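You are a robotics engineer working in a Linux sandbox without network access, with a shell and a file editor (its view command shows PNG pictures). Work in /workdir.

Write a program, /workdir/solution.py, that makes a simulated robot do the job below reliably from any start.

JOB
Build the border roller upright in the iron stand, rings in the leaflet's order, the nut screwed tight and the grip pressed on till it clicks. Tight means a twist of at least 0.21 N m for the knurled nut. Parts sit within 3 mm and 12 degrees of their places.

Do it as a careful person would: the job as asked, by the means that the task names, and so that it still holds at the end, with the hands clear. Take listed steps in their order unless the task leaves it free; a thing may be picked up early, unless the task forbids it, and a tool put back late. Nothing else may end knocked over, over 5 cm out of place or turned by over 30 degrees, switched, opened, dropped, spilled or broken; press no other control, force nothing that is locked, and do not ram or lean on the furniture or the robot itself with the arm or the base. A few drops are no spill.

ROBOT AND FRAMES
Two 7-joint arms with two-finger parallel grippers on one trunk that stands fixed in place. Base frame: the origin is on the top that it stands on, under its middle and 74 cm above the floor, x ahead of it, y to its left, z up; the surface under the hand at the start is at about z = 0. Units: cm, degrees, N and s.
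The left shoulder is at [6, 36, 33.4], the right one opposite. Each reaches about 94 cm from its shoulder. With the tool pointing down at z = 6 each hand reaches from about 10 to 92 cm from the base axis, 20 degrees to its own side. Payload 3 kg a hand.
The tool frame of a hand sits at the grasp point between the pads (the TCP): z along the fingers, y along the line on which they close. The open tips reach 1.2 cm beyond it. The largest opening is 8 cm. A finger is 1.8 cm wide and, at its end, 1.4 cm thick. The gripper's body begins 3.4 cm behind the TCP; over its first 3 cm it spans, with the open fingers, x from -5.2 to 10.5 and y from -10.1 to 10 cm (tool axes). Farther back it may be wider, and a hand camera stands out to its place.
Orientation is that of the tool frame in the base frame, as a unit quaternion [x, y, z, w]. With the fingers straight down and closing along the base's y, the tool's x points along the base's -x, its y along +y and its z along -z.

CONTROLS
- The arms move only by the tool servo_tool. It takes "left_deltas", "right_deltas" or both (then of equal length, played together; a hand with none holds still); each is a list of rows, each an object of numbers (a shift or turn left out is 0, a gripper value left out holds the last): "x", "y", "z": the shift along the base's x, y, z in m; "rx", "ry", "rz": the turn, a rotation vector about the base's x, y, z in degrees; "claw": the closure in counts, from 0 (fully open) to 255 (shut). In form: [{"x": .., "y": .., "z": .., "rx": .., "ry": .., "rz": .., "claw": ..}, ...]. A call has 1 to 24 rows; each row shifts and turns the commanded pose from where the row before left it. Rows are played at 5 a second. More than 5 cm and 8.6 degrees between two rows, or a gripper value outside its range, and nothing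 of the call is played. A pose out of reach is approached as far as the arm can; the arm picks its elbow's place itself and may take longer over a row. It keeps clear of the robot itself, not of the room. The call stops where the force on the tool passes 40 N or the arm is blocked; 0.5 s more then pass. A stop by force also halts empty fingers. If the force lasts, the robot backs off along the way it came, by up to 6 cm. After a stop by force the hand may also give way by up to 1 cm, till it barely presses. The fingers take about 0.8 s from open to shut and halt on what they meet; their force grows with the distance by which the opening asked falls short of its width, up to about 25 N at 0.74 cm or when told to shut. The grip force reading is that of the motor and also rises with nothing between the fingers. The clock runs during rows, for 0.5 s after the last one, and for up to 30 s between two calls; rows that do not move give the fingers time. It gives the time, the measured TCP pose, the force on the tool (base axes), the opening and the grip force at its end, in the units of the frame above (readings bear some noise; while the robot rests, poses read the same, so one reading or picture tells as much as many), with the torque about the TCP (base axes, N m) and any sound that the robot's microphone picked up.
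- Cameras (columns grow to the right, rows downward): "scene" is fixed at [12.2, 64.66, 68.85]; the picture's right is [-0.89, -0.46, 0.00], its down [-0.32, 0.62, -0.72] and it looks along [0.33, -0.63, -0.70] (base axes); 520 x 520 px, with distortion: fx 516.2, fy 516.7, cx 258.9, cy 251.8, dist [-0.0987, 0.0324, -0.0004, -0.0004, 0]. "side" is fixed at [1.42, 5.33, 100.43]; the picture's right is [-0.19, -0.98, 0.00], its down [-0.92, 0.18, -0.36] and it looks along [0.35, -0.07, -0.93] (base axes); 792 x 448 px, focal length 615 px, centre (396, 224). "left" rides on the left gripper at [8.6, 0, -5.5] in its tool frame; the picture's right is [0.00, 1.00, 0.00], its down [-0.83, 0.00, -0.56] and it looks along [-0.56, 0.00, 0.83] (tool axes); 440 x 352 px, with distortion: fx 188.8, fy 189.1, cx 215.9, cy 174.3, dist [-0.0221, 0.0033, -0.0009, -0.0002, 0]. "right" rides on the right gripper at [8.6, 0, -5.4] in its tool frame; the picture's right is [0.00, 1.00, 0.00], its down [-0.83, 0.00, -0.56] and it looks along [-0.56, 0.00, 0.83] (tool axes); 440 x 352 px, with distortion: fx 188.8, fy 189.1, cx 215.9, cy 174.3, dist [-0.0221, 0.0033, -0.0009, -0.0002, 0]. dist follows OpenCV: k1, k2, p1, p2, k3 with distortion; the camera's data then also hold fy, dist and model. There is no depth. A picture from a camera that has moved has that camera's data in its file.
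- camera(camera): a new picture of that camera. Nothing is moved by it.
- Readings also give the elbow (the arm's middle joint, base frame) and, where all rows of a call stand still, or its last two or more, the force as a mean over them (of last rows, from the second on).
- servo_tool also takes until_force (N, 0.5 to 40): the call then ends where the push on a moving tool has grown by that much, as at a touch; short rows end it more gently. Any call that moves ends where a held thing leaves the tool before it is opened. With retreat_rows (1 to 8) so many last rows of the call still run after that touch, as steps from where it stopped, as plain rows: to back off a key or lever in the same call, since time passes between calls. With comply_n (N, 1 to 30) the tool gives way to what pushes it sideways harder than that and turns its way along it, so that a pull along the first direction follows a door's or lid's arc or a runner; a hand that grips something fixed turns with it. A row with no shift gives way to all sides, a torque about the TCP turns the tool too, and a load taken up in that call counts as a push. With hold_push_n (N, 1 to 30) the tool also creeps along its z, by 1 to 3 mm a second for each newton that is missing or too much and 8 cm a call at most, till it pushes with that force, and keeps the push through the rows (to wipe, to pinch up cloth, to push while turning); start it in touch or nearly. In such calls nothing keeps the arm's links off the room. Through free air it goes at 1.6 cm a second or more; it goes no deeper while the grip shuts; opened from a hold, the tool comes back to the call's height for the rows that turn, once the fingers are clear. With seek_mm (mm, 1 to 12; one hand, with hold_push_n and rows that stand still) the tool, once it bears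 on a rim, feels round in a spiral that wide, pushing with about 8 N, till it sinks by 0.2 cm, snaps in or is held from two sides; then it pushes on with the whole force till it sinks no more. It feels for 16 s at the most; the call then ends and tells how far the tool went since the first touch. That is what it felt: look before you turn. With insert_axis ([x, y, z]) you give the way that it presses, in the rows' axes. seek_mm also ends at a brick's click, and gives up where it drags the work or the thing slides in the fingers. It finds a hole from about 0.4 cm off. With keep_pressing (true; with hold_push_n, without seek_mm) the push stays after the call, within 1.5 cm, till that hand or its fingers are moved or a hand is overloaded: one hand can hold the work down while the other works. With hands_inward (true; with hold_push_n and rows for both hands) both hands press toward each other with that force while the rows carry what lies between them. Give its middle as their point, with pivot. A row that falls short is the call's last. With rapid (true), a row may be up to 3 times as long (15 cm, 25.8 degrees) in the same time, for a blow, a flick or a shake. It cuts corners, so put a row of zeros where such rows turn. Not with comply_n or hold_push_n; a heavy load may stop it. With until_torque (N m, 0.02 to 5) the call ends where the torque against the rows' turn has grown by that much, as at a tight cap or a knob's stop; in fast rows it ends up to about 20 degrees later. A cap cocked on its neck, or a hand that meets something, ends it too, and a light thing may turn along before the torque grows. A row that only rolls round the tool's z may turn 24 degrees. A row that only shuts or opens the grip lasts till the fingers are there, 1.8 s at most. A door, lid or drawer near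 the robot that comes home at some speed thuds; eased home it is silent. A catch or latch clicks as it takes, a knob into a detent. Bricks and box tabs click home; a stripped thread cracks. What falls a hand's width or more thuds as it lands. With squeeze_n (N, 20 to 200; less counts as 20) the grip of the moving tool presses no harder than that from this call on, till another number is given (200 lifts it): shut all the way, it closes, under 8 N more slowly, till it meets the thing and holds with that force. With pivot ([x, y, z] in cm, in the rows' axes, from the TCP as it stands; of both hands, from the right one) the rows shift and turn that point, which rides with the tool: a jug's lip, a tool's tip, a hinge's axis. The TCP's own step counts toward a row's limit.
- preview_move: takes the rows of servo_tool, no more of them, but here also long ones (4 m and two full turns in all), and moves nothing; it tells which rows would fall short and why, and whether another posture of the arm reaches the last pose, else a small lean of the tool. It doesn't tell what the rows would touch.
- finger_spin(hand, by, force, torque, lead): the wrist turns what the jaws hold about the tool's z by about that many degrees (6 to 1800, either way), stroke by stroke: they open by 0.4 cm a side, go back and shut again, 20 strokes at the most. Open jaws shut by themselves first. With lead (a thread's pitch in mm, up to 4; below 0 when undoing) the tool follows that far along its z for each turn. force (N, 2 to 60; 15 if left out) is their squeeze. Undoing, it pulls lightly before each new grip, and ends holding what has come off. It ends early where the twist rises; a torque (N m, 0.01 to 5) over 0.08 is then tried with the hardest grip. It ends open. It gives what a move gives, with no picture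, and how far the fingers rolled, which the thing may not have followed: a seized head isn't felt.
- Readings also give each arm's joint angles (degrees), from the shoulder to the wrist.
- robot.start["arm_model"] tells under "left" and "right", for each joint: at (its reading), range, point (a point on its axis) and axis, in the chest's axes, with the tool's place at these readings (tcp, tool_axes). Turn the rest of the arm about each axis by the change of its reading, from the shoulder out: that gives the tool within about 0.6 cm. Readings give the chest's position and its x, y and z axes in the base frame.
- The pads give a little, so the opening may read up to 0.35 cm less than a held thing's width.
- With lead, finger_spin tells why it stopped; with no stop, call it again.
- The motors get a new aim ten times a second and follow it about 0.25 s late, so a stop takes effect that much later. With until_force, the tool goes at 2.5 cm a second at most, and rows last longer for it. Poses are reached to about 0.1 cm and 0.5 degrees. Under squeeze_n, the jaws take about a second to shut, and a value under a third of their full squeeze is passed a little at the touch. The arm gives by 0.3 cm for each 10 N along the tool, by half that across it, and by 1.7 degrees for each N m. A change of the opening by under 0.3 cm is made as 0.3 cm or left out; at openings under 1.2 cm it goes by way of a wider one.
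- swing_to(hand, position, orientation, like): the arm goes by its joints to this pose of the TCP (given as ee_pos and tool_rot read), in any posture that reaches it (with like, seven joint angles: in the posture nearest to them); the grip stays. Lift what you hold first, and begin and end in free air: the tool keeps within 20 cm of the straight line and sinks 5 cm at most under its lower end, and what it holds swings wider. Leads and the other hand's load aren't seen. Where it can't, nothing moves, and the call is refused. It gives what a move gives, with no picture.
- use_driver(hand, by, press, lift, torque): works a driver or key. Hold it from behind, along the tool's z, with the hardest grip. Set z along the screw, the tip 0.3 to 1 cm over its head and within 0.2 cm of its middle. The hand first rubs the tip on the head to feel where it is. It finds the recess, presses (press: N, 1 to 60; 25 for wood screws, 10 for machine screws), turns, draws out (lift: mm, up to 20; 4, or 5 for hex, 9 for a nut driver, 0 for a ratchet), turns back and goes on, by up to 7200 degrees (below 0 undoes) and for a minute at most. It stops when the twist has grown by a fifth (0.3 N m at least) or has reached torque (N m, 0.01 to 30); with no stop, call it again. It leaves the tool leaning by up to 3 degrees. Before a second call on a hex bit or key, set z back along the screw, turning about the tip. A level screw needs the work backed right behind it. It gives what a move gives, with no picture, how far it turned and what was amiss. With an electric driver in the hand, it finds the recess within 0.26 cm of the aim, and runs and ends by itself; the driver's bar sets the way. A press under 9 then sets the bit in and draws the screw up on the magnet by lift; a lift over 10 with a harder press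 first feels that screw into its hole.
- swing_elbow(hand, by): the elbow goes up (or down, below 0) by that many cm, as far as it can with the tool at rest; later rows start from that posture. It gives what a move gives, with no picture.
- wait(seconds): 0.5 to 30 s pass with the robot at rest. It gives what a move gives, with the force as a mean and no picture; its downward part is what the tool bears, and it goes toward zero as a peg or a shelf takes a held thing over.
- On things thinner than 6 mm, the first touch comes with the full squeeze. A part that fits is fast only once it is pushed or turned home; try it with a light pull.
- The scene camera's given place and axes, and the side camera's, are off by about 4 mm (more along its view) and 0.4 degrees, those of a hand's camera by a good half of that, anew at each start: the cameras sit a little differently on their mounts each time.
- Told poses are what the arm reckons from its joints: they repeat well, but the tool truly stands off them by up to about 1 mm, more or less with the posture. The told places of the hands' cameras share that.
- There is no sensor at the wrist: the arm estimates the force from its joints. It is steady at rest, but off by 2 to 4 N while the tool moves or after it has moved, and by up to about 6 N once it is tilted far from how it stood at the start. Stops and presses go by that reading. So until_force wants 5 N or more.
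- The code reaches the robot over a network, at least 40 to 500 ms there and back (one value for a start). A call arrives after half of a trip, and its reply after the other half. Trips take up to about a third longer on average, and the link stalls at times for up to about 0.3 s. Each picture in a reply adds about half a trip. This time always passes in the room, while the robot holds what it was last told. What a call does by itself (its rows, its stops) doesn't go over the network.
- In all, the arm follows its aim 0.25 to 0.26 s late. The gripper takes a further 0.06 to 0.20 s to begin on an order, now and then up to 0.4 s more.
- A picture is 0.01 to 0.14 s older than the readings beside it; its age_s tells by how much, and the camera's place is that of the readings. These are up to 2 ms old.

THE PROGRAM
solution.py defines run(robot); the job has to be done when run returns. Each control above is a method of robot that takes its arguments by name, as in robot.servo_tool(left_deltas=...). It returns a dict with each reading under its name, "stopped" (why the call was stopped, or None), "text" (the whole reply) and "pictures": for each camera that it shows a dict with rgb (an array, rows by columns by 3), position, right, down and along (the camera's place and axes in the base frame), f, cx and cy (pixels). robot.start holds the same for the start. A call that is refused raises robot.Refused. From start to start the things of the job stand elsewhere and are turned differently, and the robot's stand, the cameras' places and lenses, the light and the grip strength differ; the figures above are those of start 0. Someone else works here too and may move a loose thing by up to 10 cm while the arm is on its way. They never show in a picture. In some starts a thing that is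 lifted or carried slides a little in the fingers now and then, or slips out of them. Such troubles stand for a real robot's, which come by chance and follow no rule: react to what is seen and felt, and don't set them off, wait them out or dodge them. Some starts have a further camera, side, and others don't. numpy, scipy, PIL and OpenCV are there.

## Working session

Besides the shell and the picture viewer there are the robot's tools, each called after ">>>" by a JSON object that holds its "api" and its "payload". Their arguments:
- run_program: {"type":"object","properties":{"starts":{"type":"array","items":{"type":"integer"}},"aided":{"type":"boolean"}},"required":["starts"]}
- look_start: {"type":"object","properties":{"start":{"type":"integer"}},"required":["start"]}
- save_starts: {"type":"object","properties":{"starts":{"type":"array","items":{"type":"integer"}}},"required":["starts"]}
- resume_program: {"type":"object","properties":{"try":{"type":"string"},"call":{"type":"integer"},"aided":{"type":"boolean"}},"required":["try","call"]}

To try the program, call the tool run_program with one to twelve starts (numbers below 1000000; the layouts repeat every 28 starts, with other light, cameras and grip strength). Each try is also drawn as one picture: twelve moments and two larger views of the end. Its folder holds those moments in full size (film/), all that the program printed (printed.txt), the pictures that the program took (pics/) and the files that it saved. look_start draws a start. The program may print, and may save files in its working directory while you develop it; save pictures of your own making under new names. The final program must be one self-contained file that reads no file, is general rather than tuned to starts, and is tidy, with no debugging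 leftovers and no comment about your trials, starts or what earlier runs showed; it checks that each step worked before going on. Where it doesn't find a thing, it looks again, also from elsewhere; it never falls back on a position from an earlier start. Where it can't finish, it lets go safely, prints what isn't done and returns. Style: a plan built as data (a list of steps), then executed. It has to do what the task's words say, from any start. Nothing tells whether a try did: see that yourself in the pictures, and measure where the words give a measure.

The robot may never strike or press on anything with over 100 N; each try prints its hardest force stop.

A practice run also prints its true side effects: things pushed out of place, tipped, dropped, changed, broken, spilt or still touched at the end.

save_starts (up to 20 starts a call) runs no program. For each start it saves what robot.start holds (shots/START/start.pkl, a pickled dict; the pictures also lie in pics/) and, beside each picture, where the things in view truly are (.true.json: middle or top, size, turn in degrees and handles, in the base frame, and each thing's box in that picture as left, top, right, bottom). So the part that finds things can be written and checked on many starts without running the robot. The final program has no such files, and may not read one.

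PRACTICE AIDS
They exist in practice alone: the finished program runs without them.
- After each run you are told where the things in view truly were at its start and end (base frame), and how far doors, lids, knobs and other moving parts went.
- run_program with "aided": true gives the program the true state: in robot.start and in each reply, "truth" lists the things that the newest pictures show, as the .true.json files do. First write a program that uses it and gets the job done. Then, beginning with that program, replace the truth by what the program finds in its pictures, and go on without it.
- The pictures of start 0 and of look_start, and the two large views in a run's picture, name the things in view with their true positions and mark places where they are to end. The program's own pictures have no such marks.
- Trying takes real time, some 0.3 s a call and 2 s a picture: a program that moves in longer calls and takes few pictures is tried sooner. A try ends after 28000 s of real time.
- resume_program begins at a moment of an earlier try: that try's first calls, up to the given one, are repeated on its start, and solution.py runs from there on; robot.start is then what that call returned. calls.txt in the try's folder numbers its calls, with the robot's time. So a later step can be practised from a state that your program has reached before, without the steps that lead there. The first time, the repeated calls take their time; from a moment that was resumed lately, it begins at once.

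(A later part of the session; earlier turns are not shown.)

```bash
cd /workdir && for d in runs/036_start*; do echo "== $d"; ls $d | tr '\n' ' '; echo; cat $d/printed.txt | tail -25; done
```

```text
== runs/036_start281
calls.txt film film.png pics printed.txt solution.py 
The leaflet's order of rings: blue, red, green, yellow, purple
The nut bears a twist of 0.26 N m.
The grip has clicked.
The border roller is built.
== runs/036_start282
calls.txt film film.png pics printed.txt solution.py 
The leaflet's order of rings: blue, red, green, yellow, purple
Trying to thread spacer 4: no free way for the right hand.
Trying to set the nut on the stud: the left arm would come too near something.
The nut bears a twist of 0.26 N m.
The grip has clicked.
The border roller is built.
== runs/036_start285
calls.txt film film.png pics printed.txt solution.py 
The leaflet's order of rings: blue, red, green, yellow, purple
The nut bears a twist of 0.26 N m.
The grip has clicked.
The border roller is built.
== runs/036_start286
calls.txt film film.png pics printed.txt solution.py 
The leaflet's order of rings: blue, red, green, yellow, purple
Trying to thread the upper flange: the flange is no longer where it was seen.
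The nut bears a twist of 0.26 N m.
The grip has clicked.
The border roller is built.
== runs/036_start287
calls.txt film film.png pics printed.txt solution.py 
The leaflet's order of rings: blue, red, green, yellow, purple
Trying to make room round the stand: the spacer is no longer where it was seen.
Trying to thread the lower flange: the left hand fell short on its way (stopped in row 4 (left hand): the held thing left the tool; the commanded pose is now the measured one).
The nut bears a twist of 0.26 N m.
The grip has clicked.
The border roller is built.
== runs/036_start288
calls.txt film film.png pics printed.txt solution.py 
The leaflet's order of rings: blue, red, green, yellow, purple
Trying to thread the lower flange: the flange is no longer where it was seen.
The nut bears a twist of 0.26 N m.
The grip has clicked.
The border roller is built.
== runs/036_start290
calls.txt film film.png pics printed.txt solution.py 
The leaflet's order of rings: blue, red, green, yellow, purple
The nut bears a twist of 0.26 N m.
The grip has clicked.
The border roller is built.
== runs/036_start291
calls.txt film film.png pics printed.txt solution.py 
The leaflet's order of rings: blue, red, green, yellow, purple
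The nut bears a twist of 0.26 N m.
The grip has clicked.
The border roller is built.
== runs/036_start295
calls.txt film film.png pics printed.txt solution.py 
The leaflet's order of rings: blue, red, green, yellow, purple
The nut bears a twist of 0.26 N m.
The grip has clicked.
The border roller is built.
== runs/036_start296
calls.txt film film.png pics printed.txt solution.py 
The leaflet's order of rings: blue, red, green, yellow, purple
Trying to thread spacer 4: the fingers missed the spacer.
The nut bears a twist of 0.26 N m.
The grip has clicked.
The border roller is built.
== runs/036_start305
calls.txt film film.png pics printed.txt solution.py 
The leaflet's order of rings: blue, red, green, yellow, purple
Trying to thread the lower flange: the flange is no longer where it was seen.
The nut bears a twist of 0.26 N m.
The grip has clicked.
The border roller is built.
== runs/036_start307
calls.txt film film.png pics printed.txt solution.py 
The leaflet's order of rings: blue, red, green, yellow, purple
Trying to thread spacer 4: the spacer is no longer where it was seen.
The nut bears a twist of 0.26 N m.
The grip has clicked.
The border roller is built.
```

View /workdir/runs/036_start287/film.png

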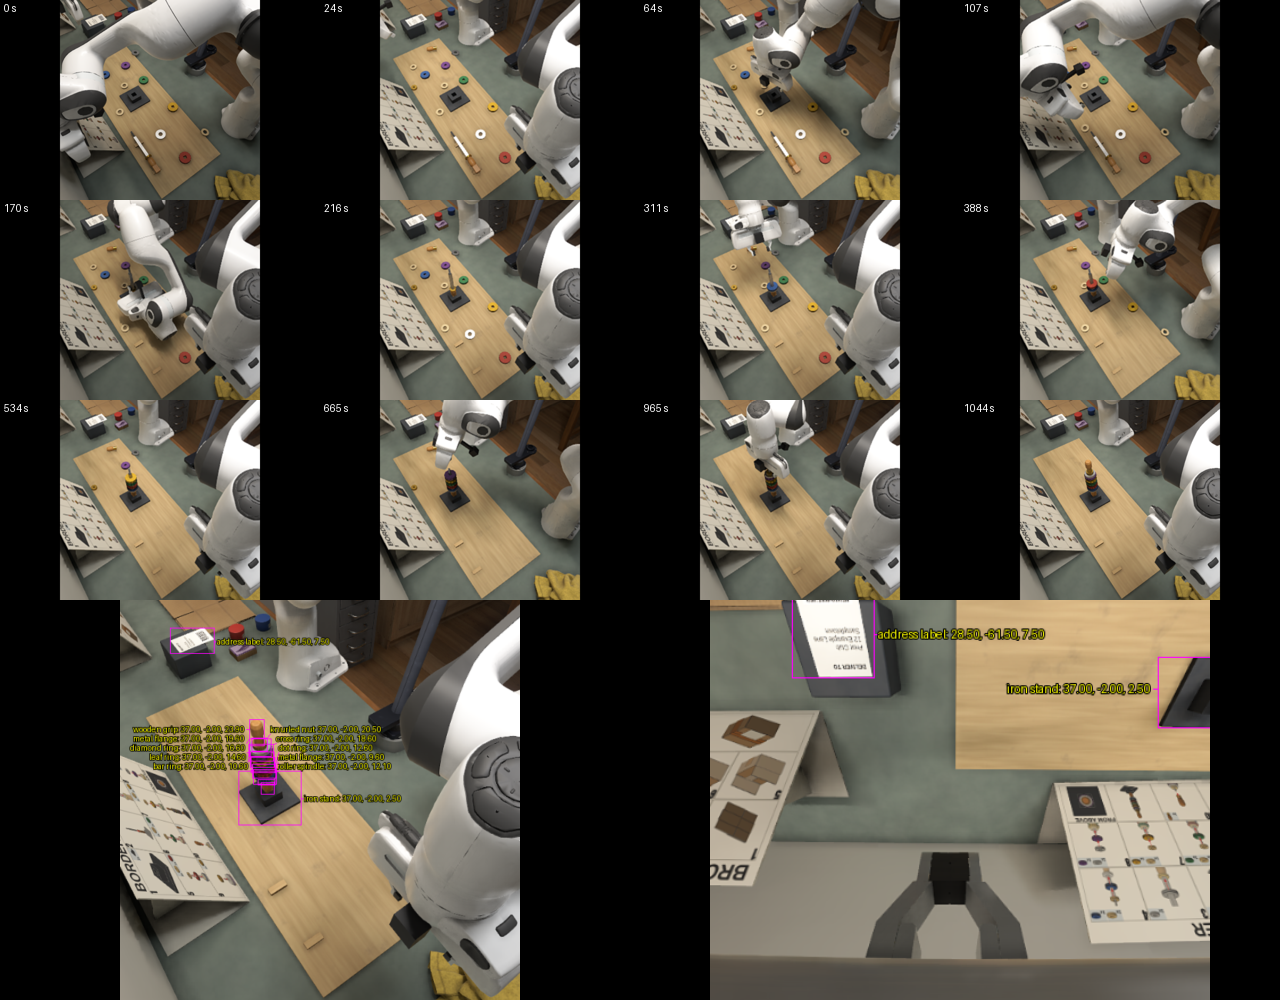

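View /workdir/runs/036_start296/film.png

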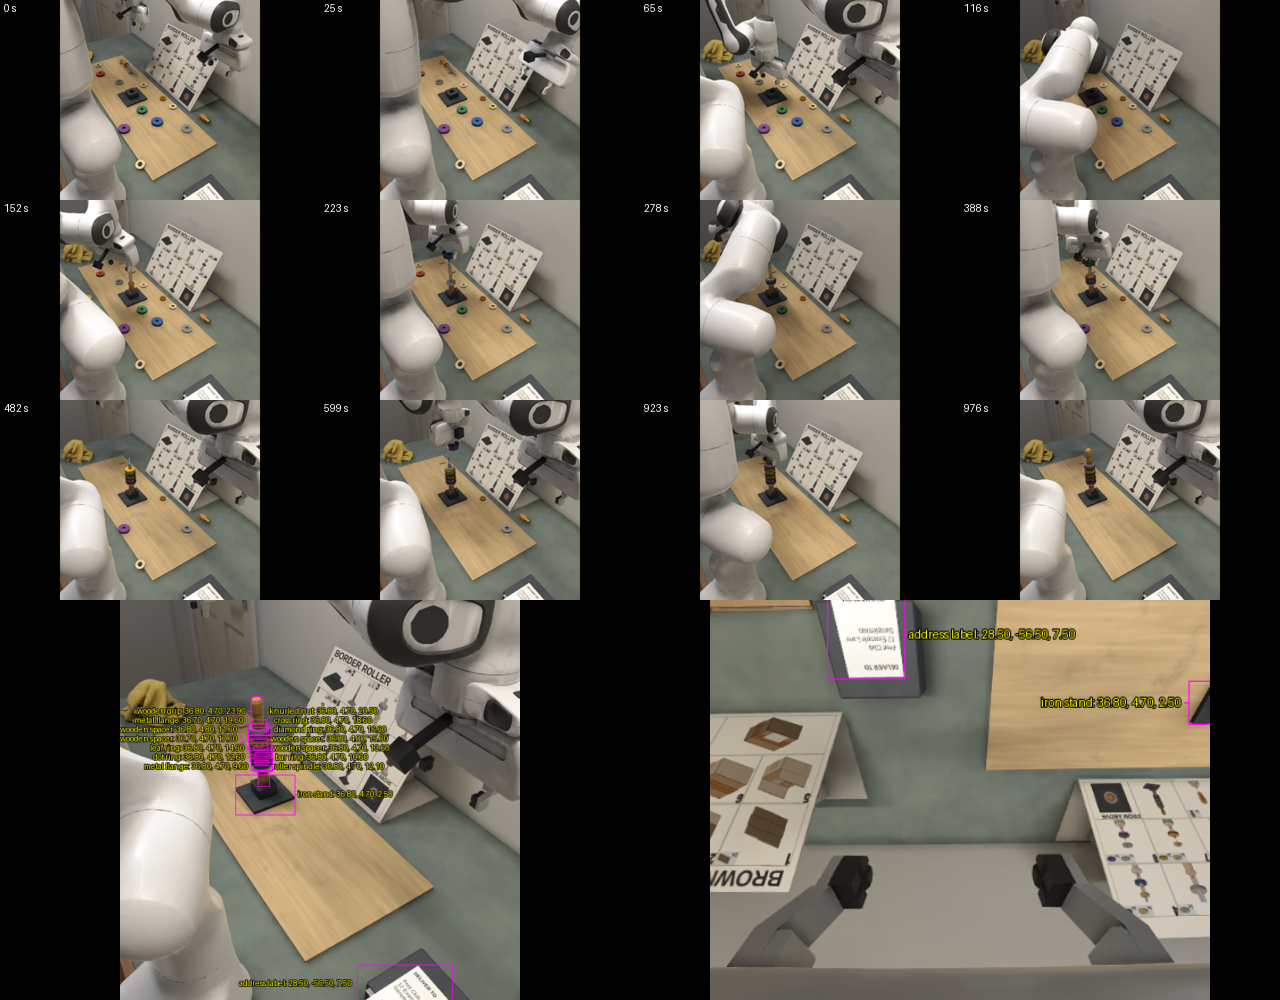

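```bash
cd /workdir && md5sum runs/036_start*/solution.py | awk '{print $1}' | sort | uniq -c; for d in runs/036_start*; do echo "$d thuds: $(grep -ci thud $d/calls.txt)"; done; grep -n -i "leaflet" solution.py | head -40; tail -5 runs/036_start287/calls.txt
```

```text
     12 909cacad7d0a1e8e48e5b2b07ba46b03
runs/036_start281 thuds: 0
runs/036_start282 thuds: 0
runs/036_start285 thuds: 0
runs/036_start286 thuds: 0
runs/036_start287 thuds: 0
runs/036_start288 thuds: 0
runs/036_start290 thuds: 0
runs/036_start291 thuds: 0
runs/036_start295 thuds: 0
runs/036_start296 thuds: 0
runs/036_start305 thuds: 0
runs/036_start307 thuds: 0
86:LEAFLET_WIDTH, LEAFLET_HEIGHT, LEAFLET_LEAN, LEAFLET_LEDGE = 42.0, 29.7, 30.0, 0.8
92:    "leaflet": (Solid(-0.05, 0, LEAFLET_WIDTH / 2, square=True, stretch=LEAFLET_HEIGHT / LEAFLET_WIDTH),),
297:        self.leaflet = None
310:        if self.leaflet is not None:
311:            across, up, front = np.moveaxis(self.leaflet.inverse().apply(points), -1, 0)
312:            outside = np.stack([front, np.abs(across) - LEAFLET_WIDTH / 2, up - LEAFLET_HEIGHT / 2])
314:            wall = 13 - (points - self.leaflet.pos) @ np.cross(Z, self.leaflet.rot[:, 0])
952:def find_leaflet(views, board):
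954:    rot = board.rot @ turn(-90 * Z) @ turn(X * (90 - LEAFLET_LEAN))
955:    foot = board.apply([BOARD_DEPTH / 2 + 3.6, 0, LEAFLET_LEDGE - BOARD_TOP])
956:    shape, guess = SHAPES["leaflet"], Pose(foot + rot[:, 1] * LEAFLET_HEIGHT / 2, rot)
962:    """The rings' colours in the order of the leaflet's steps 4 to 8, and how far the next best reading lags behind."""
1066:        """The ground's height, or None on the leaflet, the stand's boss and other people's side of the table."""
1067:        across, _, front = self.body.room.leaflet.inverse().apply([*point, 1.0])
1068:        if (abs(point[1] - self.board.pos[1]) > BOARD_LENGTH / 2 + 8 or (abs(across) < LEAFLET_WIDTH / 2 and front < 0)
1489:    """Finds the stand, the board and the leaflet, and takes each camera's colour cast from the board."""
1495:            sheet = find_leaflet(views, board)
1496:            if min(agreement(SHAPES["board"], [board], views), agreement(SHAPES["leaflet"], [sheet], views)) < 0.35:
1498:            job.board, job.body.room.board, job.body.room.leaflet = board, board.pos[:2], sheet
1506:    raise Failed("the stand, the board or the leaflet is not to be seen")
1524:def read_leaflet(job):
1525:    sheet = job.body.room.leaflet
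1528:            seen = find_leaflet([view] + [other for _, other in job.overview], job.board)
1529:            seen = pivoted_fit(SHAPES["leaflet"], seen, 0, [view], 0.3, 1, sheet.rot, shifts=grid(span(1.4, 0.2), span(1.4, 0.2), [0]))
1532:                job.order, job.body.room.leaflet = order, seen
1533:                print("The leaflet's order of rings:", ", ".join(order))
1798:            Step("find the stand, the board and the leaflet", find_workplace, attempts=2),
1800:            Step("read the leaflet", read_leaflet, attempts=2),
490 1035.8 s servo_tool
491 1037.4 s servo_tool
492 1039.3 s servo_tool
493 1043.2 s servo_tool
494 1044.4 s swing_to
```

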